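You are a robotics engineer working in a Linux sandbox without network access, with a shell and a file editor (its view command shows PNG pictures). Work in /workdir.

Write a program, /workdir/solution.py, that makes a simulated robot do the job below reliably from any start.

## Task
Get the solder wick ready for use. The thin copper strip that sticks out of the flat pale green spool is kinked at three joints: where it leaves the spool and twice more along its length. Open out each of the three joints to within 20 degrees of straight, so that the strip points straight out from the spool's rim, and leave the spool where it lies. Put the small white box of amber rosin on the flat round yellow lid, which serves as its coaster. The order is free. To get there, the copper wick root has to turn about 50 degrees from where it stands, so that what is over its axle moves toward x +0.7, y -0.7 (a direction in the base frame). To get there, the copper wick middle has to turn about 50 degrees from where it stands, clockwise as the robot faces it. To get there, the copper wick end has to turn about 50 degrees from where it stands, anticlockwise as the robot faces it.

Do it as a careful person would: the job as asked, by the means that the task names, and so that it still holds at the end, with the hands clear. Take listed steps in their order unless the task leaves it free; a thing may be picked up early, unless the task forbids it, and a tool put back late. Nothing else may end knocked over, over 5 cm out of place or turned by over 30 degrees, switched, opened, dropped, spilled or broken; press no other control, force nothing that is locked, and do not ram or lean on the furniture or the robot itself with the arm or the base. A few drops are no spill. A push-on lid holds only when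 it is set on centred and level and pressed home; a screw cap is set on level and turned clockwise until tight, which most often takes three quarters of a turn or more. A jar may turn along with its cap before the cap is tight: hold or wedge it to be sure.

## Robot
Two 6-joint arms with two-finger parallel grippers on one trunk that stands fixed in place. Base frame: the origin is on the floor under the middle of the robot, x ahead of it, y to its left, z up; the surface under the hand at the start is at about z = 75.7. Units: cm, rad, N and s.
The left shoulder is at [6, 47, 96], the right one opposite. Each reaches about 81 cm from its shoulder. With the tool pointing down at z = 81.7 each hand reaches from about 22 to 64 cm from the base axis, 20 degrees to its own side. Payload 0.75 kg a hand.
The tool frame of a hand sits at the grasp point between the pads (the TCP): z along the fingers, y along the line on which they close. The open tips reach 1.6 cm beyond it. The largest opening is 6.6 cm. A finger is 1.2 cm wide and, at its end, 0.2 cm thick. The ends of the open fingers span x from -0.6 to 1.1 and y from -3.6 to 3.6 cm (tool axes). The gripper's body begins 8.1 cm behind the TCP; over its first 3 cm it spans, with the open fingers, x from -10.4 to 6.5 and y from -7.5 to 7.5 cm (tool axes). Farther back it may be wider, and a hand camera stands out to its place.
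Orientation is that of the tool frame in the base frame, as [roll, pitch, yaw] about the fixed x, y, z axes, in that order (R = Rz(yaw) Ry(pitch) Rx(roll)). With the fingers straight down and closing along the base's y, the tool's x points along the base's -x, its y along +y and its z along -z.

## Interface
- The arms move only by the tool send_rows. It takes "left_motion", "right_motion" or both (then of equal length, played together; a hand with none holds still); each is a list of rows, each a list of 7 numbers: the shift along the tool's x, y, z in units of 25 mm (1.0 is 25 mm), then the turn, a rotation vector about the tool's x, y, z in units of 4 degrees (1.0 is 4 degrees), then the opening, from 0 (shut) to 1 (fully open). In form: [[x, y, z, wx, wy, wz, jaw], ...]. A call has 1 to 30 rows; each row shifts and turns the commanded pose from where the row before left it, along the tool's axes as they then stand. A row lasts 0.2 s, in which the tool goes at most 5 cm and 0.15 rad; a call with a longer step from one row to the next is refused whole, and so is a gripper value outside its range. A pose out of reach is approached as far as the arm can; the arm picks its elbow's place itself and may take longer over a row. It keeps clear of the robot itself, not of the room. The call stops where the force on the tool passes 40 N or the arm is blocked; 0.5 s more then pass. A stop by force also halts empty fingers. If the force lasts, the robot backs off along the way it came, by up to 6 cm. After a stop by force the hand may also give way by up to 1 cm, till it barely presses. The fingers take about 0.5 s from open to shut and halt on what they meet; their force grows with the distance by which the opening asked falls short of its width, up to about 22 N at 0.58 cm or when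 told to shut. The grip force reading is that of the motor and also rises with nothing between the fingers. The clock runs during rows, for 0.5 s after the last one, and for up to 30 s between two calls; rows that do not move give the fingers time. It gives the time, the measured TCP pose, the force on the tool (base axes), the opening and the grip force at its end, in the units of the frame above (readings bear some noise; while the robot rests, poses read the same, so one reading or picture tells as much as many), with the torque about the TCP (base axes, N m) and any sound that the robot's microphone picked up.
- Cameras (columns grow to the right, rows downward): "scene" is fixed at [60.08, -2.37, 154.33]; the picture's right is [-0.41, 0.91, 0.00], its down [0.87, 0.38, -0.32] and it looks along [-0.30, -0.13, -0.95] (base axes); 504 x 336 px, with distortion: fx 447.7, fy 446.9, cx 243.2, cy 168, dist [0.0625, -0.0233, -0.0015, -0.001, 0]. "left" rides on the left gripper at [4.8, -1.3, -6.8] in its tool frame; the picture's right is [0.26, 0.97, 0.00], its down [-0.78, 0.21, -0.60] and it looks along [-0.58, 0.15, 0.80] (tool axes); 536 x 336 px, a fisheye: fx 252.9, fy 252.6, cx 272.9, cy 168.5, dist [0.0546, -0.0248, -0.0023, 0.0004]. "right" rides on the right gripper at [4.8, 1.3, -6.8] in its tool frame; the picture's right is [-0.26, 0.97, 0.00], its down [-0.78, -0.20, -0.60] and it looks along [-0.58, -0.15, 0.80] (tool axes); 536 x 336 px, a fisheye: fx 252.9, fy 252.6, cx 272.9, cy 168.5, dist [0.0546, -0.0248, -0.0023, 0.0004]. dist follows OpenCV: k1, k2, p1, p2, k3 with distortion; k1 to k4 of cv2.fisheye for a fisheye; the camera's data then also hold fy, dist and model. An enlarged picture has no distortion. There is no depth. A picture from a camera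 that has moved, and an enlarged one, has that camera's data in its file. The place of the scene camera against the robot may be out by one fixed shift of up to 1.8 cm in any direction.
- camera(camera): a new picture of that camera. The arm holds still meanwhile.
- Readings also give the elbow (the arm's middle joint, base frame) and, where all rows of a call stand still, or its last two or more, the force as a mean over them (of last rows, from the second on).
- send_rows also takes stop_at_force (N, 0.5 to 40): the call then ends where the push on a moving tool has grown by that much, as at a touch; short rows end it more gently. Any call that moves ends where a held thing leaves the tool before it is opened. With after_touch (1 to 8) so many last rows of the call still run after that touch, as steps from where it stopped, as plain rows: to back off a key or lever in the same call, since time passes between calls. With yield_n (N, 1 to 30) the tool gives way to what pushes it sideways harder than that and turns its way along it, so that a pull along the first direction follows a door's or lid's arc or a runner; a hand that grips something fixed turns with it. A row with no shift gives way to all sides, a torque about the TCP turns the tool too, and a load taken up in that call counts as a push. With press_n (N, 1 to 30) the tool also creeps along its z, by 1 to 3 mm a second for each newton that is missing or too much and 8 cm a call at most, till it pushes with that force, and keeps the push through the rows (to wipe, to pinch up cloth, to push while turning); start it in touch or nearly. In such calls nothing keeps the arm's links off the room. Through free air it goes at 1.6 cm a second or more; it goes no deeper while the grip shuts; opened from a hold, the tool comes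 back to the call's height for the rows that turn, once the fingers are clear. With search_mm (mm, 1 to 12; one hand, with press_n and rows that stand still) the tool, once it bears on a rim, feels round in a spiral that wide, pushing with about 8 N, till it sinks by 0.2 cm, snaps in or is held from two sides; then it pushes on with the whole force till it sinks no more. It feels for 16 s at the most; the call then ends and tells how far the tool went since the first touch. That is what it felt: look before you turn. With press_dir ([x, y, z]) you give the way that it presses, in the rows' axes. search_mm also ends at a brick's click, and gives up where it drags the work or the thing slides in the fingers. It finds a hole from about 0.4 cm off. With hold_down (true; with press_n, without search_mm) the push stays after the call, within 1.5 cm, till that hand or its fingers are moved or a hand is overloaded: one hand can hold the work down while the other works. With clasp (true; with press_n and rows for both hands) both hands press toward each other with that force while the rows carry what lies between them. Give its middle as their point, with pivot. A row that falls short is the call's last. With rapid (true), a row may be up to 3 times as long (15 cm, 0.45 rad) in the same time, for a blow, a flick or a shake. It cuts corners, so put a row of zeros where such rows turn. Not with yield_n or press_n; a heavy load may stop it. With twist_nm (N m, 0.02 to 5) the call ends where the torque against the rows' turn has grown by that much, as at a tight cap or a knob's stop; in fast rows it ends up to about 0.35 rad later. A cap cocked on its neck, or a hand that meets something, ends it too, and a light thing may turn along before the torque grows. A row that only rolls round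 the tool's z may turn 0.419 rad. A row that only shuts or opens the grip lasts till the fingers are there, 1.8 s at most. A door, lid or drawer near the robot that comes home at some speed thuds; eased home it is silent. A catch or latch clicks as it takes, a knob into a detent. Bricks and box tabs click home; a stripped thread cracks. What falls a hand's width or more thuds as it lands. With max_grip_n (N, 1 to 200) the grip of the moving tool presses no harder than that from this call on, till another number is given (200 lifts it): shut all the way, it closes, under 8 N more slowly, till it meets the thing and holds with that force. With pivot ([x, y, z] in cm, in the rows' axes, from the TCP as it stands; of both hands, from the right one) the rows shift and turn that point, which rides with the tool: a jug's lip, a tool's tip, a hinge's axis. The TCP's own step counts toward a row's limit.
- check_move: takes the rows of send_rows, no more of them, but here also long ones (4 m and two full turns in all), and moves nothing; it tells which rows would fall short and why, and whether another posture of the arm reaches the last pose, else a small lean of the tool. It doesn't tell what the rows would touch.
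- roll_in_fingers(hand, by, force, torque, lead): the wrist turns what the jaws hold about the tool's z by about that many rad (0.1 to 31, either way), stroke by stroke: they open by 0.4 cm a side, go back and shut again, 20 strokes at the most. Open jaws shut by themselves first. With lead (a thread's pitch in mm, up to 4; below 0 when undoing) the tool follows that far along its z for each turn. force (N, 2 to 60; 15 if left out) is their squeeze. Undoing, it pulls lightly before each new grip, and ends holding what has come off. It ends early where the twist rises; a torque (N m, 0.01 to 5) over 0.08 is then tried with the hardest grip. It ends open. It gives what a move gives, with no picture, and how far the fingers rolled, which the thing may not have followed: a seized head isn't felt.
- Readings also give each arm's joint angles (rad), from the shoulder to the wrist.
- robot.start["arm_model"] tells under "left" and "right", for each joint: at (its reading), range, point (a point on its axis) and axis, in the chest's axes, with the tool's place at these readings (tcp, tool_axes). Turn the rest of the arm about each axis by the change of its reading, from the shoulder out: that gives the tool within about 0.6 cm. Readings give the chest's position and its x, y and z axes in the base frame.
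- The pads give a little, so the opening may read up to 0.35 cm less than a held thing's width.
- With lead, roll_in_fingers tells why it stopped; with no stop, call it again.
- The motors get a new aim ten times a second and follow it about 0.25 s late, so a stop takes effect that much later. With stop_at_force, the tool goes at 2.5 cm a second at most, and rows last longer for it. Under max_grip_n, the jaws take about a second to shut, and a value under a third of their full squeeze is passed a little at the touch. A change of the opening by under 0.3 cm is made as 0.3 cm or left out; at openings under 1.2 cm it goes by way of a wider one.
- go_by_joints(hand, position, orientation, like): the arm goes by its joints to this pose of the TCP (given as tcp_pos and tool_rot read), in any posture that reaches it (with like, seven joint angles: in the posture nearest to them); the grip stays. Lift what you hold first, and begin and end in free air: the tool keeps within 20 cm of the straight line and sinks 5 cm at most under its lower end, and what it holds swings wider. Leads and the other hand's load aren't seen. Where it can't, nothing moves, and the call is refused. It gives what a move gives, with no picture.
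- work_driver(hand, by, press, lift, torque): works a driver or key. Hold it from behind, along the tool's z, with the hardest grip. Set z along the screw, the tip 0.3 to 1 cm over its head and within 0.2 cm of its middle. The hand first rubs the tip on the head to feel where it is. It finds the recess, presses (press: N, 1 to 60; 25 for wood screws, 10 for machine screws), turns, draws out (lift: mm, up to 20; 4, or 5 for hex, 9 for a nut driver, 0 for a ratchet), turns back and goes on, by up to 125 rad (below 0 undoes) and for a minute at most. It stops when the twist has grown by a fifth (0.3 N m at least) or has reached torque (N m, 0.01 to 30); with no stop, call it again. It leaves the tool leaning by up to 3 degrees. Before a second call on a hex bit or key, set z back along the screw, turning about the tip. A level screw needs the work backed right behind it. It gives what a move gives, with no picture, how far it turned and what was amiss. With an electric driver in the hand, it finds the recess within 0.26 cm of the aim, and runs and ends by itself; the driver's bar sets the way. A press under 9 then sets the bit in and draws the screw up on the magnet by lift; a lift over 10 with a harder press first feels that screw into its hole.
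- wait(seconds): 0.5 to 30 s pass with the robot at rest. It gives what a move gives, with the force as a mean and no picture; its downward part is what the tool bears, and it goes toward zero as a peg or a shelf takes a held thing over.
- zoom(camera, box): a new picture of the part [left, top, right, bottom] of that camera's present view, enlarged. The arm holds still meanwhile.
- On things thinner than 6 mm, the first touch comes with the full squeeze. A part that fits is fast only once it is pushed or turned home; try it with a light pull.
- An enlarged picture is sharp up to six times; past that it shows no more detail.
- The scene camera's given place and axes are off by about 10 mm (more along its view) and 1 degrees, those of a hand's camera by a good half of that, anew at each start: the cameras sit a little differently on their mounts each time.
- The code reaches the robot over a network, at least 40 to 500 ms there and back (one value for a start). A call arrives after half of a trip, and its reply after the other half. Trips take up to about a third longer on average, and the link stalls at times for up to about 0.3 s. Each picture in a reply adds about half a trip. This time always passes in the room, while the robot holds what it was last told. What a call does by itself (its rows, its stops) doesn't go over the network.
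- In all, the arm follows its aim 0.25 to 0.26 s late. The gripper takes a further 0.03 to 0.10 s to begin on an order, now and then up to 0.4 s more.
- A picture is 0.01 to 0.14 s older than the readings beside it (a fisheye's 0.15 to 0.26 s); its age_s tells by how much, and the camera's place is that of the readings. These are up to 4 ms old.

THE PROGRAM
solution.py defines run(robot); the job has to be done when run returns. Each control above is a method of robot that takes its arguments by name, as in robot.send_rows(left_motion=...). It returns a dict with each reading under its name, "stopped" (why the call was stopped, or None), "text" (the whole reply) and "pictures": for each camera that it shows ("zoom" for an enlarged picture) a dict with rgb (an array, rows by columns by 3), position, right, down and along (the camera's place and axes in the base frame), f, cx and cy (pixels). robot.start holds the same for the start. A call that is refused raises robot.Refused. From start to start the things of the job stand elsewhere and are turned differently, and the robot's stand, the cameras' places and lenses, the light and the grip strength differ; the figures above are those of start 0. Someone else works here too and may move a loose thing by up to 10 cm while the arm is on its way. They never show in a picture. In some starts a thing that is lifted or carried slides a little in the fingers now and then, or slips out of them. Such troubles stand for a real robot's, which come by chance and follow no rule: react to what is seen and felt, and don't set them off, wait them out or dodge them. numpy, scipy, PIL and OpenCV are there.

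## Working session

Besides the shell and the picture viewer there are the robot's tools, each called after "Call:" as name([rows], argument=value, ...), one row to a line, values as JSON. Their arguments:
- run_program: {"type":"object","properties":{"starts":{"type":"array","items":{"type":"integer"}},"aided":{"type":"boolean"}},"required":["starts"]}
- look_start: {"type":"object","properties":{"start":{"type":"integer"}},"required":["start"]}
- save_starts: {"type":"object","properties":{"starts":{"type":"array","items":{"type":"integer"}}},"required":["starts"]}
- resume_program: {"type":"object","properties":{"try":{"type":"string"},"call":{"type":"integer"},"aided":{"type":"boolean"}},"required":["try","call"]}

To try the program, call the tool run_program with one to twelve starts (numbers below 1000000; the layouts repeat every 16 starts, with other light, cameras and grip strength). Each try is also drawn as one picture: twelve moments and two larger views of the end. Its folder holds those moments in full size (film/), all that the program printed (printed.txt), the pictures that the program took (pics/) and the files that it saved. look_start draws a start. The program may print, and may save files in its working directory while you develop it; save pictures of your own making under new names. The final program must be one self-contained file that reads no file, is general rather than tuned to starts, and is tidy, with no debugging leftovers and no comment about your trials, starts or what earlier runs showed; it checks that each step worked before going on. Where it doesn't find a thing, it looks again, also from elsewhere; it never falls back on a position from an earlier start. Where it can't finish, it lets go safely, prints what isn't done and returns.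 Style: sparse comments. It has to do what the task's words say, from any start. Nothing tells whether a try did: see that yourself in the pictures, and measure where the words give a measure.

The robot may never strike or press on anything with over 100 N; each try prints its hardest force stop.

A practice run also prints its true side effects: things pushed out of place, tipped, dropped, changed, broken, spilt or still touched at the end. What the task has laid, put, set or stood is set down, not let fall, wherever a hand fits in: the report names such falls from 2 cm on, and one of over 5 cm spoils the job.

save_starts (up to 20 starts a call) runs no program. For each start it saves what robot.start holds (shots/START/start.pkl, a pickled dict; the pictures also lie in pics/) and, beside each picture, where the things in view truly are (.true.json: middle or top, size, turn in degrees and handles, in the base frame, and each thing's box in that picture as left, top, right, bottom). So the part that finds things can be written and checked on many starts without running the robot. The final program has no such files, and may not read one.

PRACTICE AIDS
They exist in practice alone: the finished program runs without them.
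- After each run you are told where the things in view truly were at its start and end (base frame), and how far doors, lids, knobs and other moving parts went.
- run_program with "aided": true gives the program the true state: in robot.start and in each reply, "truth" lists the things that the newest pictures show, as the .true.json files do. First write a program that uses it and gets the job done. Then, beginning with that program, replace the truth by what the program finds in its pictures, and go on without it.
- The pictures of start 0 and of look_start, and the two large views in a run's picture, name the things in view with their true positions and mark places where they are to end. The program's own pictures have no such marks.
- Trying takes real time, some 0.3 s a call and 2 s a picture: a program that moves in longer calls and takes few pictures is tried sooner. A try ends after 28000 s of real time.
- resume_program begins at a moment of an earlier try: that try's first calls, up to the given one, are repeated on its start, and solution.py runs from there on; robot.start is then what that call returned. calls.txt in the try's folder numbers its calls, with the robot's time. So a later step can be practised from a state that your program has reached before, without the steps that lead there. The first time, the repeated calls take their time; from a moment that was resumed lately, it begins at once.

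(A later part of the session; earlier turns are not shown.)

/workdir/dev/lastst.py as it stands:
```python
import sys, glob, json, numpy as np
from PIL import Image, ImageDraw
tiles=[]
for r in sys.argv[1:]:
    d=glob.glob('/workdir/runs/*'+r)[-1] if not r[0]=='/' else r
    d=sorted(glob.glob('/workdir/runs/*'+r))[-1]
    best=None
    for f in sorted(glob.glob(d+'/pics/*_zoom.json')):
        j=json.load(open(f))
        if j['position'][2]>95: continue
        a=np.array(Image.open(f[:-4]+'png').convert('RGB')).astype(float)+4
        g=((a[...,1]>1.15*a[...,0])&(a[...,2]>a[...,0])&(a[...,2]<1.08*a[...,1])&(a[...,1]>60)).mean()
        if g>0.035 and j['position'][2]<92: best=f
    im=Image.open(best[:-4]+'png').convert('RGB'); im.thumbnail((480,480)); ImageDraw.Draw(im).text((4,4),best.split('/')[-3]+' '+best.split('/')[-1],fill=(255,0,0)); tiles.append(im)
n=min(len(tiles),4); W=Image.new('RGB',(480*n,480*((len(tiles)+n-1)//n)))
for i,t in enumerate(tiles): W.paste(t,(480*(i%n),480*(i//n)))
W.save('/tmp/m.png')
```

View /tmp/m.png

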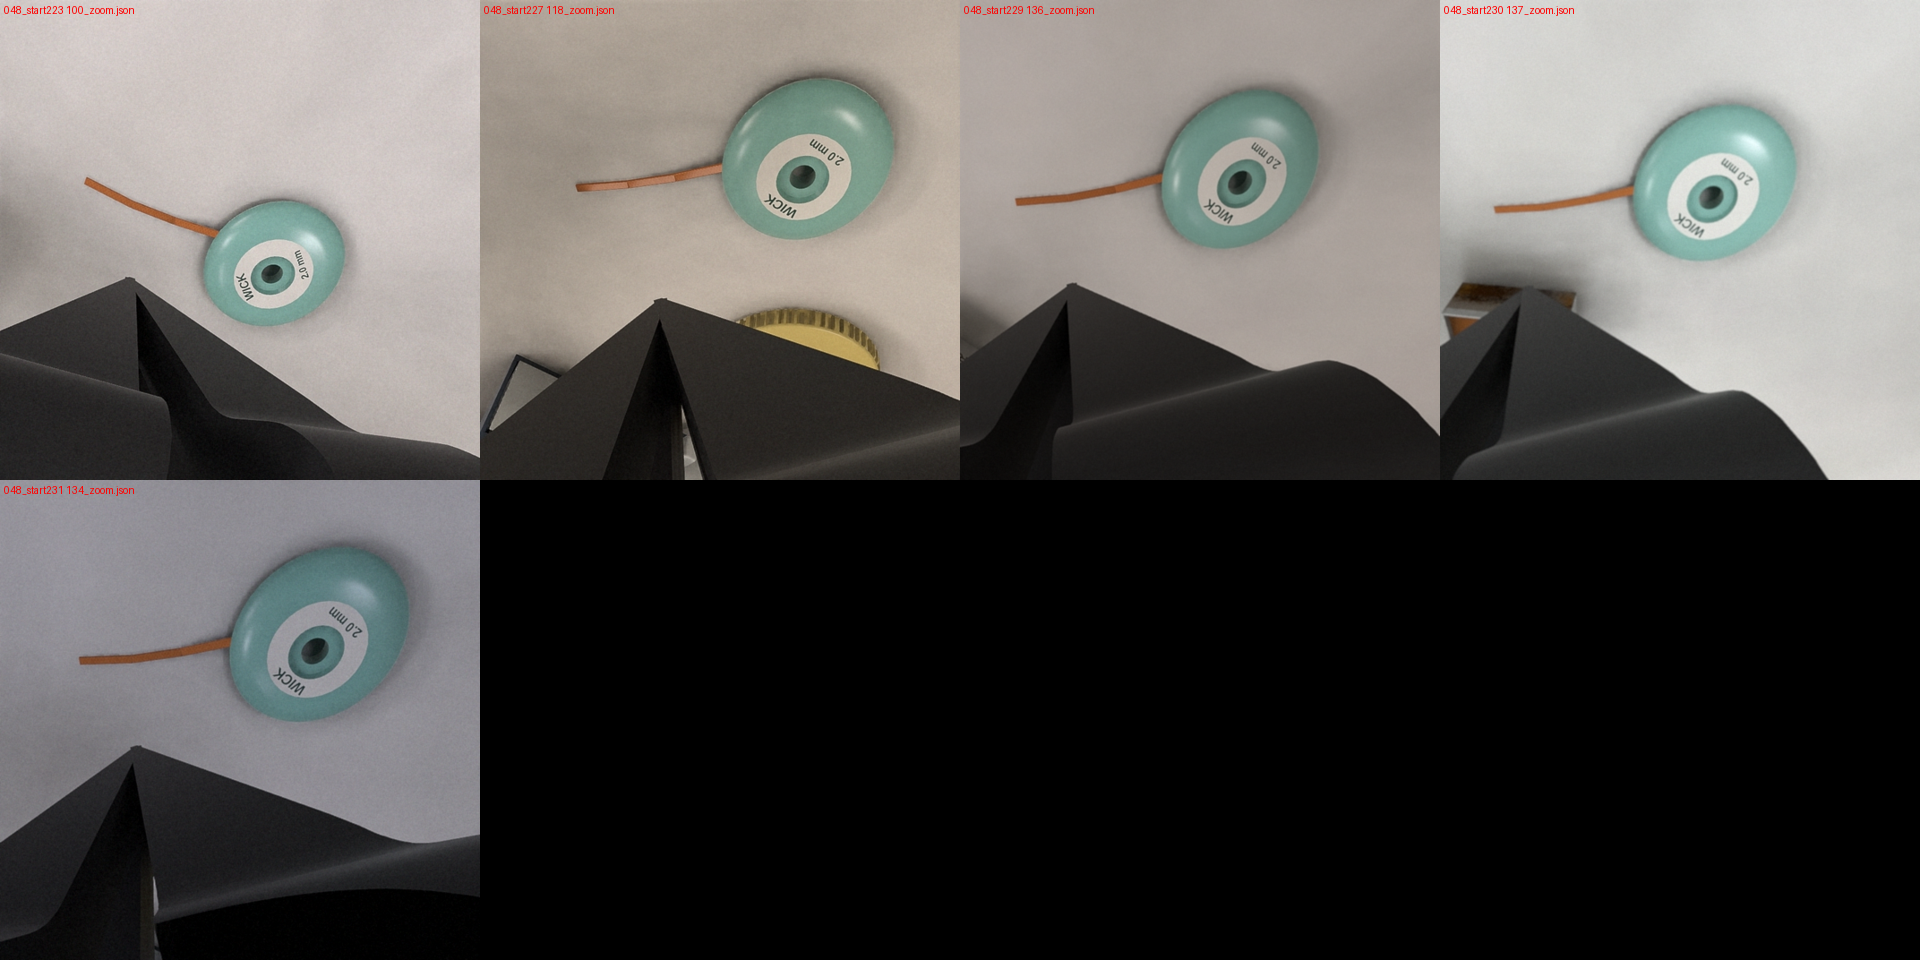

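Call:
run_program(starts=[234,235,236,237,238,239,240,241,242,243,244,245])

```text
start 234: the program ran to its end; ended at 359 s after 272 calls; force stops 0; side effects: none; picture: runs/049_start234/film.png
truly, at the start (base frame, cm): rosin box middle [49.8, -20.0, 76.1], turned 146.0 degrees; flux tub lid middle [59.0, 3.4, 75.4], turned -90.0 degrees; ring light switch middle [47.9, -41.2, 102.3], turned to 44.0 degrees (shut 0.0, open 44.0); microscope head middle [41.2, -45.0, 104.8], slid to -0.0 (shut -2.0, open 2.0); flux paste tub middle [42.3, -31.0, 77.8], turned 67.0 degrees; dust blower middle [41.8, -39.7, 78.8]; solder wick spool middle [47.0, -6.0, 75.4], turned -90.0 degrees; battery cell pack middle [58.0, -34.4, 78.2], turned -90.0 degrees; heat tape roll middle [56.9, -34.5, 77.0], turned -90.0 degrees; microscope cord middle [63.3, -36.9, 85.1]; grey chip middle [44.6, -49.2, 76.1], turned -94.0 degrees; solder paste jar middle [41.6, -53.0, 77.5], turned 10.0 degrees; green chip middle [45.8, -50.6, 76.1], turned -94.0 degrees; paste jar lid middle [48.5, -53.1, 76.4], turned -90.0 degrees; speakers drawer middle [73.3, 9.7, 86.1], slid to 0.0 (shut 0.0, open 9.5); cameras drawer middle [73.3, 16.4, 86.1], slid to 0.0 (shut 0.0, open 9.5)
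truly, at the end (base frame, cm): rosin box middle [59.1, 3.1, 77.0], turned 142.0 degrees; flux tub lid middle [59.2, 3.1, 75.4], turned -90.0 degrees; flux paste tub middle [42.3, -31.0, 77.8], turned 67.0 degrees; microscope head middle [41.2, -45.0, 104.8], slid to -0.0 (shut -2.0, open 2.0); dust blower middle [41.8, -39.7, 78.8]; ring light switch middle [47.9, -41.2, 102.3], turned to 44.0 degrees (shut 0.0, open 44.0); solder wick spool middle [47.0, -6.2, 75.4], turned -85.0 degrees
truly, parts that move: ring light switch turns from 0 (shut) to 44 (open) degrees: 44 at the start, 44 to 44 on the way, 44 at the end; microscope head slides from -20 (shut) to 20 (open) mm: -0 at the start, -0 to -0 on the way, -0 at the end; speakers drawer slides from 0 (shut) to 95 (open) mm: 0 at the start, 0 to 0 on the way, 0 at the end; cameras drawer slides from 0 (shut) to 95 (open) mm: 0 at the start, 0 to 0 on the way, 0 at the end; motors drawer slides from 0 (shut) to 95 (open) mm: 0 at the start, 0 to 0 on the way, 0 at the end; ports drawer slides from 0 (shut) to 95 (open) mm: 0 at the start, 0 to 0 on the way, 0 at the end; shields drawer slides from 0 (shut) to 95 (open) mm: 0 at the start, 0 to 0 on the way, 0 at the end; chips drawer slides from 0 (shut) to 95 (open) mm: 0 at the start, 0 to 0 on the way, 0 at the end
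Looking again: the right camera lost the box
The strip is straight and the box stands on the lid.

start 235: the program ran to its end; ended at 303 s after 203 calls; force stops 0; side effects: none; picture: runs/049_start235/film.png
truly, at the start (base frame, cm): copper wick middle middle [44.4, -9.2, 76.5], turned to -50.0 degrees (shut -60.0, open 60.0); rosin box middle [53.5, -9.7, 76.1], turned -71.0 degrees; flux tub lid middle [54.0, 3.5, 75.4], turned -90.0 degrees; ring light switch middle [43.0, -41.1, 102.3], turned to 44.0 degrees (shut 0.0, open 44.0); microscope head middle [36.2, -45.0, 104.8], slid to -0.0 (shut -2.0, open 2.0); microscope cord middle [58.3, -36.9, 85.1]; flux paste tub middle [42.6, -32.2, 77.8], turned -82.0 degrees; dust blower middle [36.8, -39.6, 78.8]; battery cell pack middle [53.0, -34.3, 78.2], turned -90.0 degrees; heat tape roll middle [51.9, -34.5, 77.0], turned -90.0 degrees; grey chip middle [39.6, -49.2, 76.1], turned -94.0 degrees; solder wick spool middle [42.0, -6.0, 75.4], turned -90.0 degrees; green chip middle [40.8, -50.6, 76.1], turned -94.0 degrees; paste jar lid middle [43.5, -53.1, 76.4], turned -90.0 degrees; glue tube middle [47.2, -56.5, 77.2], turned 174.0 degrees; copper tip pack middle [54.6, -55.7, 76.8], turned -116.0 degrees
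truly, at the end (base frame, cm): rosin box middle [54.3, 3.8, 77.0], turned 42.0 degrees; flux tub lid middle [54.2, 3.7, 75.4], turned -90.0 degrees; microscope head middle [36.2, -45.0, 104.8], slid to -0.0 (shut -2.0, open 2.0); dust blower middle [36.8, -39.6, 78.8]; flux paste tub middle [42.6, -32.2, 77.8], turned -82.0 degrees; solder wick spool middle [42.1, -5.9, 75.4], turned -89.0 degrees
truly, parts that move: copper wick middle turns from -60 (shut) to 60 (open) degrees: -50 at the start, -55.4 to 10.2 on the way, 8 at the end; ring light switch turns from 0 (shut) to 44 (open) degrees: 44 at the start, 44 to 44 on the way, 44 at the end; microscope head slides from -20 (shut) to 20 (open) mm: -0 at the start, -0 to -0 on the way, -0 at the end; copper wick root turns from -60 (shut) to 60 (open) degrees: 49.9 at the start, -9.9 to 50.5 on the way, -8.8 at the end; copper wick end turns from -60 (shut) to 60 (open) degrees: 50 at the start, 0.7 to 50 on the way, 0.7 at the end; ports drawer slides from 0 (shut) to 95 (open) mm: 0 at the start, 0 to 0 on the way, 0 at the end; keys drawer slides from 0 (shut) to 95 (open) mm: 0 at the start, 0 to 0 on the way, 0 at the end; motors drawer slides from 0 (shut) to 95 (open) mm: 0 at the start, 0 to 0 on the way, 0 at the end
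Looking again: the right camera lost the box
The strip is straight and the box stands on the lid.

start 236: the program ran to its end; ended at 205 s after 167 calls; force stops 0; side effects: none; picture: runs/049_start236/film.png
truly, at the start (base frame, cm): copper wick end middle [45.3, -15.2, 77.2], turned to 50.0 degrees (shut -60.0, open 60.0); rosin box middle [42.5, -17.6, 76.1], turned -67.0 degrees; flux tub lid middle [51.1, -5.0, 75.4], turned -90.0 degrees; flux paste tub middle [34.6, -36.1, 77.8], turned -6.0 degrees; microscope head middle [36.2, -50.0, 104.8], slid to -0.0 (shut -2.0, open 2.0); zoom knob middle [32.2, -52.3, 99.7], turned to 0.0 degrees (shut 0.0, open 270.0); dust blower middle [36.8, -44.7, 78.8]; ring light thumbscrew middle [33.8, -54.3, 97.1], turned to -0.0 degrees (shut 0.0, open 360.0); solder wick spool middle [42.0, -11.0, 75.4], turned -90.0 degrees; battery cell pack middle [53.0, -39.3, 78.2], turned -90.0 degrees; heat tape roll middle [51.9, -39.5, 77.0], turned -90.0 degrees; microscope cord middle [58.3, -41.9, 85.1]; grey chip middle [39.6, -54.2, 76.1], turned -94.0 degrees; speakers drawer middle [65.4, 1.3, 86.1], slid to 0.0 (shut 0.0, open 9.5); cameras drawer middle [65.4, 8.0, 86.1], slid to 0.0 (shut 0.0, open 9.5); green chip middle [40.8, -55.6, 76.1], turned -94.0 degrees
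truly, at the end (base frame, cm): copper wick end middle [45.4, -15.5, 75.0], turned to 0.8 degrees (shut -60.0, open 60.0); rosin box middle [51.1, -5.2, 77.0], turned 5.0 degrees; flux tub lid middle [51.2, -5.2, 75.4], turned -90.0 degrees; flux paste tub middle [34.6, -36.1, 77.8], turned -6.0 degrees; solder wick spool middle [41.4, -10.7, 75.4], turned -89.0 degrees; microscope head middle [36.2, -50.0, 104.8], slid to -0.0 (shut -2.0, open 2.0); dust blower middle [36.8, -44.7, 78.8]; ring light switch middle [42.9, -46.2, 102.3], turned to 44.0 degrees (shut 0.0, open 44.0)
truly, parts that move: copper wick end turns from -60 (shut) to 60 (open) degrees: 50 at the start, 0.8 to 50 on the way, 0.8 at the end; microscope head slides from -20 (shut) to 20 (open) mm: -0 at the start, -0 to -0 on the way, -0 at the end; zoom knob turns from 0 (shut) to 270 (open) degrees: 0 at the start, 0 to 0 on the way, 0 at the end; ring light thumbscrew turns from 0 (shut) to 360 (open) degrees: -0 at the start, -0 to -0 on the way, -0 at the end; speakers drawer slides from 0 (shut) to 95 (open) mm: 0 at the start, 0 to 0 on the way, 0 at the end; cameras drawer slides from 0 (shut) to 95 (open) mm: 0 at the start, 0 to 0 on the way, 0 at the end; motors drawer slides from 0 (shut) to 95 (open) mm: 0 at the start, 0 to 0 on the way, 0 at the end; shields drawer slides from 0 (shut) to 95 (open) mm: 0 at the start, 0 to 0 on the way, 0 at the end
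The strip is straight and the box stands on the lid.

start 237: the program ran to its end; ended at 268 s after 191 calls; force stops 0; side effects: none; picture: runs/049_start237/film.png
truly, at the start (base frame, cm): copper wick end middle [50.3, -5.2, 77.2], turned to 50.0 degrees (shut -60.0, open 60.0); rosin box middle [57.0, -14.3, 76.1], turned -171.0 degrees; flux tub lid middle [56.0, 5.0, 75.4], turned -90.0 degrees; flux paste tub middle [41.4, -25.8, 77.8], turned 23.0 degrees; microscope head middle [41.2, -40.0, 104.8], slid to -0.0 (shut -2.0, open 2.0); dust blower middle [41.8, -34.7, 78.8]; solder wick spool middle [47.0, -1.0, 75.4], turned -90.0 degrees; battery cell pack middle [58.0, -29.4, 78.2], turned -90.0 degrees; heat tape roll middle [56.9, -29.5, 77.0], turned -90.0 degrees; microscope cord middle [63.3, -31.9, 85.1]; cameras drawer middle [70.3, 18.0, 86.1], slid to 0.0 (shut 0.0, open 9.5); speakers drawer middle [70.3, 11.3, 86.1], slid to 0.0 (shut 0.0, open 9.5); motors drawer middle [70.3, 4.6, 86.1], slid to 0.0 (shut 0.0, open 9.5); grey chip middle [44.6, -44.2, 76.1], turned -94.0 degrees; chips drawer middle [70.3, 18.0, 81.4], slid to 0.0 (shut 0.0, open 9.5); shields drawer middle [70.3, 11.3, 81.4], slid to 0.0 (shut 0.0, open 9.5)
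truly, at the end (base frame, cm): copper wick end middle [51.4, -5.6, 75.1], turned to 7.9 degrees (shut -60.0, open 60.0); rosin box middle [56.7, 5.5, 77.0], turned -144.0 degrees; flux tub lid middle [56.0, 5.0, 75.4], turned -90.0 degrees; zoom knob middle [37.2, -42.3, 99.7], turned to 0.0 degrees (shut 0.0, open 270.0); flux paste tub middle [41.4, -25.8, 77.8], turned 23.0 degrees; microscope head middle [41.2, -40.0, 104.8], slid to -0.0 (shut -2.0, open 2.0); ring light thumbscrew middle [38.8, -44.3, 97.1], turned to -0.0 degrees (shut 0.0, open 360.0); dust blower middle [41.8, -34.7, 78.8]
truly, parts that move: copper wick end turns from -60 (shut) to 60 (open) degrees: 50 at the start, 7.9 to 50 on the way, 7.9 at the end; microscope head slides from -20 (shut) to 20 (open) mm: -0 at the start, -0 to -0 on the way, -0 at the end; cameras drawer slides from 0 (shut) to 95 (open) mm: 0 at the start, 0 to 0 on the way, 0 at the end; speakers drawer slides from 0 (shut) to 95 (open) mm: 0 at the start, 0 to 0 on the way, 0 at the end; motors drawer slides from 0 (shut) to 95 (open) mm: 0 at the start, 0 to 0 on the way, 0 at the end; chips drawer slides from 0 (shut) to 95 (open) mm: 0 at the start, 0 to 0 on the way, 0 at the end; shields drawer slides from 0 (shut) to 95 (open) mm: 0 at the start, 0 to 0 on the way, 0 at the end; trays drawer slides from 0 (shut) to 95 (open) mm: 0 at the start, 0 to 0 on the way, 0 at the end
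The strip is straight and the box stands on the lid.

start 238: the program ran to its end; ended at 205 s after 159 calls; force stops 0; side effects: none; picture: runs/049_start238/film.png
truly, at the start (base frame, cm): copper wick middle middle [44.4, 0.8, 76.5], turned to -50.0 degrees (shut -60.0, open 60.0); rosin box middle [48.2, 4.0, 76.1], turned 21.0 degrees; flux tub lid middle [57.8, 10.0, 75.4], turned -90.0 degrees; ring light switch middle [43.0, -31.1, 102.3], turned to 44.0 degrees (shut 0.0, open 44.0); flux paste tub middle [42.1, -22.3, 77.8], turned -83.0 degrees; microscope head middle [36.2, -35.0, 104.8], slid to -0.0 (shut -2.0, open 2.0); dust blower middle [36.8, -29.6, 78.8]; battery cell pack middle [53.0, -24.3, 78.2], turned -90.0 degrees; microscope cord middle [58.3, -26.9, 85.1]; heat tape roll middle [51.9, -24.5, 77.0], turned -90.0 degrees; solder wick spool middle [42.0, 4.0, 75.4], turned -90.0 degrees; focus knob middle [46.1, -42.6, 96.5], turned to -0.2 degrees (shut -300.0, open 300.0); grey chip middle [39.6, -39.2, 76.1], turned -94.0 degrees; green chip middle [40.8, -40.6, 76.1], turned -94.0 degrees; solder paste jar middle [36.6, -43.0, 77.5], turned 10.0 degrees; paste jar lid middle [43.5, -43.1, 76.4], turned -90.0 degrees
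truly, at the end (base frame, cm): rosin box middle [58.3, 9.9, 77.0], turned -4.0 degrees; flux tub lid middle [57.8, 9.9, 75.4], turned -90.0 degrees; microscope head middle [36.2, -35.0, 104.8], slid to -0.0 (shut -2.0, open 2.0); ring light switch middle [43.0, -31.1, 102.3], turned to 44.0 degrees (shut 0.0, open 44.0); dust blower middle [36.8, -29.6, 78.8]; flux paste tub middle [42.1, -22.3, 77.8], turned -83.0 degrees; solder wick spool middle [41.8, 4.3, 75.4], turned -88.0 degrees; solder paste jar middle [36.6, -43.0, 77.5], turned 10.0 degrees; grey chip middle [39.6, -39.2, 76.1], turned -94.0 degrees; soldering iron middle [27.1, -49.5, 76.4], turned 180.0 degrees; focus knob middle [46.1, -42.6, 96.5], turned to -0.2 degrees (shut -300.0, open 300.0); green chip middle [40.8, -40.6, 76.1], turned -94.0 degrees
truly, parts that move: copper wick middle turns from -60 (shut) to 60 (open) degrees: -50 at the start, -53.8 to 11.4 on the way, 7.7 at the end; ring light switch turns from 0 (shut) to 44 (open) degrees: 44 at the start, 44 to 44 on the way, 44 at the end; microscope head slides from -20 (shut) to 20 (open) mm: -0 at the start, -0 to -0 on the way, -0 at the end; focus knob turns from -300 (shut) to 300 (open) degrees: -0.2 at the start, -0.2 to -0.2 on the way, -0.2 at the end; speakers drawer slides from 0 (shut) to 95 (open) mm: 0 at the start, 0 to 0 on the way, 0 at the end; cameras drawer slides from 0 (shut) to 95 (open) mm: 0 at the start, 0 to 0 on the way, 0 at the end; motors drawer slides from 0 (shut) to 95 (open) mm: 0 at the start, 0 to 0 on the way, 0 at the end; shields drawer slides from 0 (shut) to 95 (open) mm: 0 at the start, 0 to 0 on the way, 0 at the end
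The strip is straight and the box stands on the lid.

start 239: the program ran to its end; ended at 185 s after 154 calls; force stops 0; side effects: none; picture: runs/049_start239/film.png
truly, at the start (base frame, cm): rosin box middle [52.6, 7.8, 76.1], turned -156.0 degrees; flux tub lid middle [49.7, 15.0, 75.4], turned -90.0 degrees; microscope head middle [36.2, -30.0, 104.8], slid to -0.0 (shut -2.0, open 2.0); zoom knob middle [32.2, -32.3, 99.7], turned to 0.0 degrees (shut 0.0, open 270.0); flux paste tub middle [37.8, -15.3, 77.8], turned -9.0 degrees; solder wick spool middle [42.0, 9.0, 75.4], turned -90.0 degrees; dust blower middle [36.8, -24.6, 78.8]; speakers drawer middle [64.0, 21.3, 86.1], slid to 0.0 (shut 0.0, open 9.5); cameras drawer middle [64.0, 28.0, 86.1], slid to 0.0 (shut 0.0, open 9.5); motors drawer middle [64.0, 14.6, 86.1], slid to 0.0 (shut 0.0, open 9.5); battery cell pack middle [53.0, -19.3, 78.2], turned -90.0 degrees; microscope cord middle [58.3, -21.9, 85.1]; heat tape roll middle [51.9, -19.5, 77.0], turned -90.0 degrees; shields drawer middle [64.0, 21.3, 81.4], slid to 0.0 (shut 0.0, open 9.5); chips drawer middle [64.0, 28.0, 81.4], slid to 0.0 (shut 0.0, open 9.5); trays drawer middle [64.0, 14.6, 81.4], slid to 0.0 (shut 0.0, open 9.5)
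truly, at the end (base frame, cm): copper wick middle middle [44.5, 6.0, 75.0], turned to 8.8 degrees (shut -60.0, open 60.0); rosin box middle [50.1, 15.1, 77.0], turned -175.0 degrees; flux tub lid middle [50.1, 14.7, 75.4], turned -91.0 degrees; microscope head middle [36.2, -30.0, 104.8], slid to -0.0 (shut -2.0, open 2.0); ring light switch middle [43.0, -26.1, 102.3], turned to 44.0 degrees (shut 0.0, open 44.0); dust blower middle [36.8, -24.6, 78.8]; flux paste tub middle [37.8, -15.3, 77.8], turned -9.0 degrees; soldering iron middle [27.1, -44.5, 76.4], turned 180.0 degrees; solder paste jar middle [36.6, -38.0, 77.5], turned 10.0 degrees; solder wick spool middle [41.5, 9.5, 75.4], turned -88.0 degrees; grey chip middle [39.6, -34.2, 76.1], turned -94.0 degrees; green chip middle [40.8, -35.6, 76.1], turned -94.0 degrees; phone main board middle [34.5, -48.8, 77.3], turned -64.0 degrees; paste jar lid middle [43.5, -38.1, 76.4], turned -90.0 degrees; board holder middle [36.0, -47.7, 76.9], turned -64.0 degrees; holder jaw middle [37.1, -47.1, 77.1], slid to -0.01 (shut -0.3, open 0.8)
truly, parts that move: microscope head slides from -20 (shut) to 20 (open) mm: -0 at the start, -0 to -0 on the way, -0 at the end; zoom knob turns from 0 (shut) to 270 (open) degrees: 0 at the start, 0 to 0 on the way, 0 at the end; speakers drawer slides from 0 (shut) to 95 (open) mm: 0 at the start, 0 to 0 on the way, 0 at the end; cameras drawer slides from 0 (shut) to 95 (open) mm: 0 at the start, 0 to 0 on the way, 0 at the end; motors drawer slides from 0 (shut) to 95 (open) mm: 0 at the start, 0 to 0 on the way, 0 at the end; shields drawer slides from 0 (shut) to 95 (open) mm: 0 at the start, 0 to 0 on the way, 0 at the end; chips drawer slides from 0 (shut) to 95 (open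) mm: 0 at the start, 0 to 0 on the way, 0 at the end; trays drawer slides from 0 (shut) to 95 (open) mm: 0 at the start, 0 to 0 on the way, 0 at the end
The strip is straight and the box stands on the lid.

start 240: the program ran to its end; ended at 259 s after 185 calls; force stops 0; side effects: none; picture: runs/049_start240/film.png
truly, at the start (base frame, cm): copper wick middle middle [44.4, -14.2, 76.5], turned to -50.0 degrees (shut -60.0, open 60.0); copper wick end middle [45.3, -15.2, 77.2], turned to 50.0 degrees (shut -60.0, open 60.0); rosin box middle [59.2, -17.9, 76.1], turned 27.0 degrees; flux tub lid middle [54.0, -0.6, 75.4], turned -90.0 degrees; ring light switch middle [42.9, -46.2, 102.3], turned to 44.0 degrees (shut 0.0, open 44.0); flux paste tub middle [42.0, -37.5, 77.8], turned 105.0 degrees; microscope head middle [36.2, -50.0, 104.8], slid to -0.0 (shut -2.0, open 2.0); microscope cord middle [58.3, -41.9, 85.1]; dust blower middle [36.8, -44.7, 78.8]; battery cell pack middle [53.0, -39.3, 78.2], turned -90.0 degrees; heat tape roll middle [51.9, -39.5, 77.0], turned -90.0 degrees; focus knob middle [46.1, -57.6, 96.5], turned to -0.2 degrees (shut -300.0, open 300.0); grey chip middle [39.6, -54.2, 76.1], turned -94.0 degrees; green chip middle [40.8, -55.6, 76.1], turned -94.0 degrees; solder wick spool middle [42.0, -11.0, 75.4], turned -90.0 degrees; solder paste jar middle [36.6, -58.0, 77.5], turned 10.0 degrees
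truly, at the end (base frame, cm): copper wick end middle [45.5, -16.6, 75.0], turned to 0.9 degrees (shut -60.0, open 60.0); rosin box middle [54.0, -0.2, 77.0], turned 20.0 degrees; flux tub lid middle [54.0, -0.7, 75.4], turned -90.0 degrees; solder wick spool middle [41.7, -11.7, 75.4], turned -91.0 degrees; microscope head middle [36.2, -50.0, 104.8], slid to -0.0 (shut -2.0, open 2.0); dust blower middle [36.8, -44.7, 78.8]; flux paste tub middle [42.0, -37.5, 77.8], turned 105.0 degrees; ring light switch middle [42.9, -46.2, 102.3], turned to 44.0 degrees (shut 0.0, open 44.0)
truly, parts that move: copper wick middle turns from -60 (shut) to 60 (open) degrees: -50 at the start, -54.7 to 11 on the way, 7.5 at the end; copper wick end turns from -60 (shut) to 60 (open) degrees: 50 at the start, 0.9 to 50 on the way, 0.9 at the end; ring light switch turns from 0 (shut) to 44 (open) degrees: 44 at the start, 44 to 44 on the way, 44 at the end; microscope head slides from -20 (shut) to 20 (open) mm: -0 at the start, -0 to -0 on the way, -0 at the end; focus knob turns from -300 (shut) to 300 (open) degrees: -0.2 at the start, -0.2 to -0.2 on the way, -0.2 at the end; speakers drawer slides from 0 (shut) to 95 (open) mm: 0 at the start, 0 to 0 on the way, 0 at the end; cameras drawer slides from 0 (shut) to 95 (open) mm: 0 at the start, 0 to 0 on the way, 0 at the end; motors drawer slides from 0 (shut) to 95 (open) mm: 0 at the start, 0 to 0 on the way, 0 at the end
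The strip is straight and the box stands on the lid.

start 241: the program ran to its end; ended at 194 s after 161 calls; force stops 0; side effects: none; picture: runs/049_start241/film.png
truly, at the start (base frame, cm): rosin box middle [55.8, -6.5, 76.1], turned 11.0 degrees; flux tub lid middle [55.5, 0.0, 75.4], turned -90.0 degrees; microscope head middle [41.2, -45.0, 104.8], slid to -0.0 (shut -2.0, open 2.0); zoom knob middle [37.2, -47.3, 99.7], turned to 0.0 degrees (shut 0.0, open 270.0); dust blower middle [41.8, -39.7, 78.8]; flux paste tub middle [45.8, -32.8, 77.8], turned -25.0 degrees; battery cell pack middle [58.0, -34.4, 78.2], turned -90.0 degrees; solder wick spool middle [47.0, -6.0, 75.4], turned -90.0 degrees; microscope cord middle [63.3, -36.9, 85.1]; heat tape roll middle [56.9, -34.5, 77.0], turned -90.0 degrees; grey chip middle [44.6, -49.2, 76.1], turned -94.0 degrees; green chip middle [45.8, -50.6, 76.1], turned -94.0 degrees; solder paste jar middle [41.6, -53.0, 77.5], turned 10.0 degrees; paste jar lid middle [48.5, -53.1, 76.4], turned -90.0 degrees; cameras drawer middle [69.8, 13.0, 86.1], slid to 0.0 (shut 0.0, open 9.5); speakers drawer middle [69.8, 6.3, 86.1], slid to 0.0 (shut 0.0, open 9.5)
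truly, at the end (base frame, cm): rosin box middle [55.7, 0.2, 77.0], turned 39.0 degrees; flux tub lid middle [55.6, 0.2, 75.4], turned -90.0 degrees; zoom knob middle [37.2, -47.3, 99.7], turned to 0.0 degrees (shut 0.0, open 270.0); microscope head middle [41.2, -45.0, 104.8], slid to -0.0 (shut -2.0, open 2.0); ring light thumbscrew middle [38.8, -49.3, 97.1], turned to -0.0 degrees (shut 0.0, open 360.0); dust blower middle [41.8, -39.7, 78.8]; flux paste tub middle [45.8, -32.8, 77.8], turned -25.0 degrees; ring light switch middle [47.9, -41.2, 102.3], turned to 44.0 degrees (shut 0.0, open 44.0); solder wick spool middle [47.0, -6.0, 75.4], turned -88.0 degrees
truly, parts that move: microscope head slides from -20 (shut) to 20 (open) mm: -0 at the start, -0 to -0 on the way, -0 at the end; zoom knob turns from 0 (shut) to 270 (open) degrees: 0 at the start, 0 to 0 on the way, 0 at the end; cameras drawer slides from 0 (shut) to 95 (open) mm: 0 at the start, 0 to 0 on the way, 0 at the end; speakers drawer slides from 0 (shut) to 95 (open) mm: 0 at the start, 0 to 0 on the way, 0 at the end; copper wick root turns from -60 (shut) to 60 (open) degrees: 49.9 at the start, -9.6 to 49.9 on the way, -8.8 at the end; copper wick middle turns from -60 (shut) to 60 (open) degrees: -50 at the start, -53.2 to 9.9 on the way, 7.9 at the end; copper wick end turns from -60 (shut) to 60 (open) degrees: 50 at the start, 0.8 to 50 on the way, 0.8 at the end; ports drawer slides from 0 (shut) to 95 (open) mm: 0 at the start, 0 to 0 on the way, 0 at the end
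The strip is straight and the box stands on the lid.

start 242: the program ran to its end; ended at 200 s after 154 calls; force stops 0; side effects: none; picture: runs/049_start242/film.png
truly, at the start (base frame, cm): rosin box middle [60.0, 5.8, 76.1], turned -143.0 degrees; flux tub lid middle [59.0, 14.4, 75.4], turned -90.0 degrees; flux paste tub middle [44.6, -20.2, 77.8], turned -153.0 degrees; microscope head middle [41.2, -35.0, 104.8], slid to -0.0 (shut -2.0, open 2.0); zoom knob middle [37.2, -37.3, 99.7], turned to 0.0 degrees (shut 0.0, open 270.0); dust blower middle [41.8, -29.6, 78.8]; ring light thumbscrew middle [38.8, -39.3, 97.1], turned to -0.0 degrees (shut 0.0, open 360.0); solder wick spool middle [47.0, 4.0, 75.4], turned -90.0 degrees; battery cell pack middle [58.0, -24.3, 78.2], turned -90.0 degrees; heat tape roll middle [56.9, -24.5, 77.0], turned -90.0 degrees; microscope cord middle [63.3, -26.9, 85.1]; grey chip middle [44.6, -39.2, 76.1], turned -94.0 degrees; green chip middle [45.8, -40.6, 76.1], turned -94.0 degrees; solder paste jar middle [41.6, -43.0, 77.5], turned 10.0 degrees; paste jar lid middle [48.5, -43.1, 76.4], turned -90.0 degrees; motors drawer middle [73.3, 14.1, 86.1], slid to 0.0 (shut 0.0, open 9.5)
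truly, at the end (base frame, cm): rosin box middle [59.2, 14.1, 77.0], turned -141.0 degrees; flux tub lid middle [59.1, 14.3, 75.4], turned -89.0 degrees; microscope head middle [41.2, -35.0, 104.8], slid to -0.0 (shut -2.0, open 2.0); dust blower middle [41.8, -29.6, 78.8]; flux paste tub middle [44.6, -20.2, 77.8], turned -153.0 degrees; soldering iron middle [32.1, -49.5, 76.4], turned 180.0 degrees; solder wick spool middle [46.5, 4.5, 75.4], turned -89.0 degrees; solder paste jar middle [41.6, -43.0, 77.5], turned 10.0 degrees; grey chip middle [44.6, -39.2, 76.1], turned -94.0 degrees
truly, parts that move: microscope head slides from -20 (shut) to 20 (open) mm: -0 at the start, -0 to -0 on the way, -0 at the end; zoom knob turns from 0 (shut) to 270 (open) degrees: 0 at the start, 0 to 0 on the way, 0 at the end; ring light thumbscrew turns from 0 (shut) to 360 (open) degrees: -0 at the start, -0 to -0 on the way, -0 at the end; motors drawer slides from 0 (shut) to 95 (open) mm: 0 at the start, 0 to 0 on the way, 0 at the end; speakers drawer slides from 0 (shut) to 95 (open) mm: 0 at the start, 0 to 0 on the way, 0 at the end; copper wick root turns from -60 (shut) to 60 (open) degrees: 49.9 at the start, -9.7 to 49.9 on the way, -8.8 at the end; copper wick middle turns from -60 (shut) to 60 (open) degrees: -50 at the start, -56.3 to 10.4 on the way, 7.9 at the end; copper wick end turns from -60 (shut) to 60 (open) degrees: 50 at the start, 0.7 to 50 on the way, 0.7 at the end
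The strip is straight and the box stands on the lid.

start 243: the program ran to its end; ended at 219 s after 179 calls; force stops 0; side effects: none; picture: runs/049_start243/film.png
truly, at the start (base frame, cm): rosin box middle [40.9, -5.8, 76.1], turned -147.0 degrees; flux tub lid middle [54.1, 5.0, 75.4], turned -90.0 degrees; microscope head middle [41.2, -40.0, 104.8], slid to -0.0 (shut -2.0, open 2.0); zoom knob middle [37.2, -42.3, 99.7], turned to 0.0 degrees (shut 0.0, open 270.0); solder wick spool middle [47.0, -1.0, 75.4], turned -90.0 degrees; flux paste tub middle [45.4, -25.1, 77.8], turned -159.0 degrees; dust blower middle [41.8, -34.6, 78.8]; speakers drawer middle [68.4, 11.3, 86.1], slid to 0.0 (shut 0.0, open 9.5); motors drawer middle [68.4, 4.6, 86.1], slid to 0.0 (shut 0.0, open 9.5); cameras drawer middle [68.4, 18.0, 86.1], slid to 0.0 (shut 0.0, open 9.5); shields drawer middle [68.4, 11.3, 81.4], slid to 0.0 (shut 0.0, open 9.5); focus knob middle [51.1, -47.6, 96.5], turned to -0.2 degrees (shut -300.0, open 300.0); battery cell pack middle [58.0, -29.3, 78.2], turned -90.0 degrees; heat tape roll middle [56.9, -29.5, 77.0], turned -90.0 degrees; ports drawer middle [68.4, -2.1, 86.1], slid to 0.0 (shut 0.0, open 9.5); trays drawer middle [68.4, 4.6, 81.4], slid to 0.0 (shut 0.0, open 9.5)
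truly, at the end (base frame, cm): copper wick root middle [49.0, -3.4, 75.2], turned to -5.7 degrees (shut -60.0, open 60.0); rosin box middle [54.4, 4.7, 77.0], turned -142.0 degrees; flux tub lid middle [54.3, 4.9, 75.4], turned -90.0 degrees; zoom knob middle [37.2, -42.3, 99.7], turned to 0.0 degrees (shut 0.0, open 270.0); microscope head middle [41.2, -40.0, 104.8], slid to -0.0 (shut -2.0, open 2.0); ring light thumbscrew middle [38.8, -44.3, 97.1], turned to -0.0 degrees (shut 0.0, open 360.0); dust blower middle [41.8, -34.6, 78.8]; flux paste tub middle [45.4, -25.1, 77.8], turned -159.0 degrees; ring light switch middle [48.0, -36.1, 102.3], turned to 44.0 degrees (shut 0.0, open 44.0)
truly, parts that move: microscope head slides from -20 (shut) to 20 (open) mm: -0 at the start, -0 to -0 on the way, -0 at the end; zoom knob turns from 0 (shut) to 270 (open) degrees: 0 at the start, 0 to 0 on the way, 0 at the end; speakers drawer slides from 0 (shut) to 95 (open) mm: 0 at the start, 0 to 0 on the way, 0 at the end; motors drawer slides from 0 (shut) to 95 (open) mm: 0 at the start, 0 to 0 on the way, 0 at the end; cameras drawer slides from 0 (shut) to 95 (open) mm: 0 at the start, 0 to 0 on the way, 0 at the end; shields drawer slides from 0 (shut) to 95 (open) mm: 0 at the start, 0 to 0 on the way, 0 at the end; focus knob turns from -300 (shut) to 300 (open) degrees: -0.2 at the start, -0.2 to -0.2 on the way, -0.2 at the end; ports drawer slides from 0 (shut) to 95 (open) mm: 0 at the start, 0 to 0 on the way, 0 at the end
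The strip is straight and the box stands on the lid.

start 244: the program ran to its end; ended at 269 s after 164 calls; force stops 0; side effects: none; picture: runs/049_start244/film.png
truly, at the start (base frame, cm): rosin box middle [47.1, -16.3, 76.1], turned -48.0 degrees; flux tub lid middle [53.3, -5.0, 75.4], turned -90.0 degrees; microscope head middle [31.2, -50.0, 104.9], slid to 0.1 (shut -2.0, open 2.0); zoom knob middle [27.2, -52.3, 99.8], turned to 0.0 degrees (shut 0.0, open 270.0); flux paste tub middle [36.1, -37.2, 77.8], turned 71.0 degrees; dust blower middle [31.8, -44.7, 78.8]; microscope cord middle [53.3, -41.9, 85.1]; battery cell pack middle [48.0, -39.3, 78.2], turned -90.0 degrees; heat tape roll middle [46.9, -39.5, 77.0], turned -90.0 degrees; solder wick spool middle [37.0, -11.0, 75.4], turned -90.0 degrees; grey chip middle [34.6, -54.2, 76.1], turned -94.0 degrees; green chip middle [35.8, -55.6, 76.1], turned -94.0 degrees; solder paste jar middle [31.6, -58.0, 77.5], turned 10.0 degrees; paste jar lid middle [38.5, -58.1, 76.4], turned -90.0 degrees; speakers drawer middle [67.6, 1.3, 86.1], slid to 0.0 (shut 0.0, open 9.5); cameras drawer middle [67.6, 8.0, 86.1], slid to 0.0 (shut 0.0, open 9.5)
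truly, at the end (base frame, cm): rosin box middle [53.8, -4.6, 77.0], turned 2.0 degrees; flux tub lid middle [53.4, -5.0, 75.4], turned -90.0 degrees; solder wick spool middle [36.7, -11.2, 75.4], turned -88.0 degrees; flux paste tub middle [36.1, -37.2, 77.8], turned 71.0 degrees; zoom knob middle [27.2, -52.3, 99.8], turned to 0.0 degrees (shut 0.0, open 270.0); microscope head middle [31.2, -50.0, 104.9], slid to 0.1 (shut -2.0, open 2.0); ring light switch middle [37.9, -46.2, 102.3], turned to 44.0 degrees (shut 0.0, open 44.0); dust blower middle [31.8, -44.7, 78.8]; heat tape roll middle [46.9, -39.5, 77.0], turned -90.0 degrees
truly, parts that move: microscope head slides from -20 (shut) to 20 (open) mm: 1 at the start, 1 to 1 on the way, 1 at the end; zoom knob turns from 0 (shut) to 270 (open) degrees: 0 at the start, 0 to 0 on the way, 0 at the end; speakers drawer slides from 0 (shut) to 95 (open) mm: 0 at the start, 0 to 0 on the way, 0 at the end; cameras drawer slides from 0 (shut) to 95 (open) mm: 0 at the start, 0 to 0 on the way, 0 at the end; motors drawer slides from 0 (shut) to 95 (open) mm: 0 at the start, 0 to 0 on the way, 0 at the end; ring light switch turns from 0 (shut) to 44 (open) degrees: 44 at the start, 44 to 44 on the way, 44 at the end; copper wick root turns from -60 (shut) to 60 (open) degrees: 49.9 at the start, -9.5 to 49.9 on the way, -8.6 at the end; copper wick middle turns from -60 (shut) to 60 (open) degrees: -50 at the start, -52.7 to 10.2 on the way, 7.5 at the end
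The strip is straight and the box stands on the lid.

start 245: the program ran to its end; ended at 194 s after 166 calls; force stops 0; side effects: none; picture: runs/049_start245/film.png
truly, at the start (base frame, cm): rosin box middle [57.7, -20.1, 76.1], turned 74.0 degrees; flux tub lid middle [56.0, -5.0, 75.4], turned -90.0 degrees; microscope head middle [41.2, -50.0, 104.8], slid to -0.0 (shut -2.0, open 2.0); zoom knob middle [37.2, -52.3, 99.7], turned to 0.0 degrees (shut 0.0, open 270.0); flux paste tub middle [46.9, -36.4, 77.8], turned 164.0 degrees; dust blower middle [41.8, -44.7, 78.8]; solder wick spool middle [47.0, -11.0, 75.4], turned -90.0 degrees; battery cell pack middle [58.0, -39.4, 78.2], turned -90.0 degrees; heat tape roll middle [56.9, -39.5, 77.0], turned -90.0 degrees; microscope cord middle [63.3, -41.9, 85.1]; grey chip middle [44.6, -54.2, 76.1], turned -94.0 degrees; solder paste jar middle [41.6, -58.0, 77.5], turned 10.0 degrees; ports drawer middle [70.3, -12.1, 86.1], slid to 0.0 (shut 0.0, open 9.5)
truly, at the end (base frame, cm): rosin box middle [56.4, -4.8, 77.0], turned 118.0 degrees; flux tub lid middle [56.2, -4.8, 75.4], turned -90.0 degrees; solder wick spool middle [46.9, -11.1, 75.4], turned -92.0 degrees; microscope head middle [41.2, -50.0, 104.8], slid to -0.0 (shut -2.0, open 2.0); dust blower middle [41.8, -44.7, 78.8]; flux paste tub middle [46.9, -36.4, 77.8], turned 164.0 degrees
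truly, parts that move: microscope head slides from -20 (shut) to 20 (open) mm: -0 at the start, -0 to -0 on the way, -0 at the end; zoom knob turns from 0 (shut) to 270 (open) degrees: 0 at the start, 0 to 0 on the way, 0 at the end; ports drawer slides from 0 (shut) to 95 (open) mm: 0 at the start, 0 to 0 on the way, 0 at the end; copper wick root turns from -60 (shut) to 60 (open) degrees: 49.9 at the start, -9.7 to 49.9 on the way, -8.6 at the end; copper wick middle turns from -60 (shut) to 60 (open) degrees: -50 at the start, -52.9 to 9.9 on the way, 7.6 at the end; copper wick end turns from -60 (shut) to 60 (open) degrees: 50 at the start, 0.9 to 50 on the way, 0.9 at the end; motors drawer slides from 0 (shut) to 95 (open) mm: 0 at the start, 0 to 0 on the way, 0 at the end; trays drawer slides from 0 (shut) to 95 (open) mm: 0 at the start, 0 to 0 on the way, 0 at the end
The strip is straight and the box stands on the lid.
```

```bash
cd /workdir/dev; python3 lastst.py start234 start235 start236 start237 start238 start239 start240 start241 start242 start243 start244 start245; ls /workdir/runs/049_start234; cat /workdir/runs/049_start234/printed.txt
```

```text
calls.txt
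film
film.png
pics
printed.txt
solution.py
Looking again: the right camera lost the box
The strip is straight and the box stands on the lid.
```

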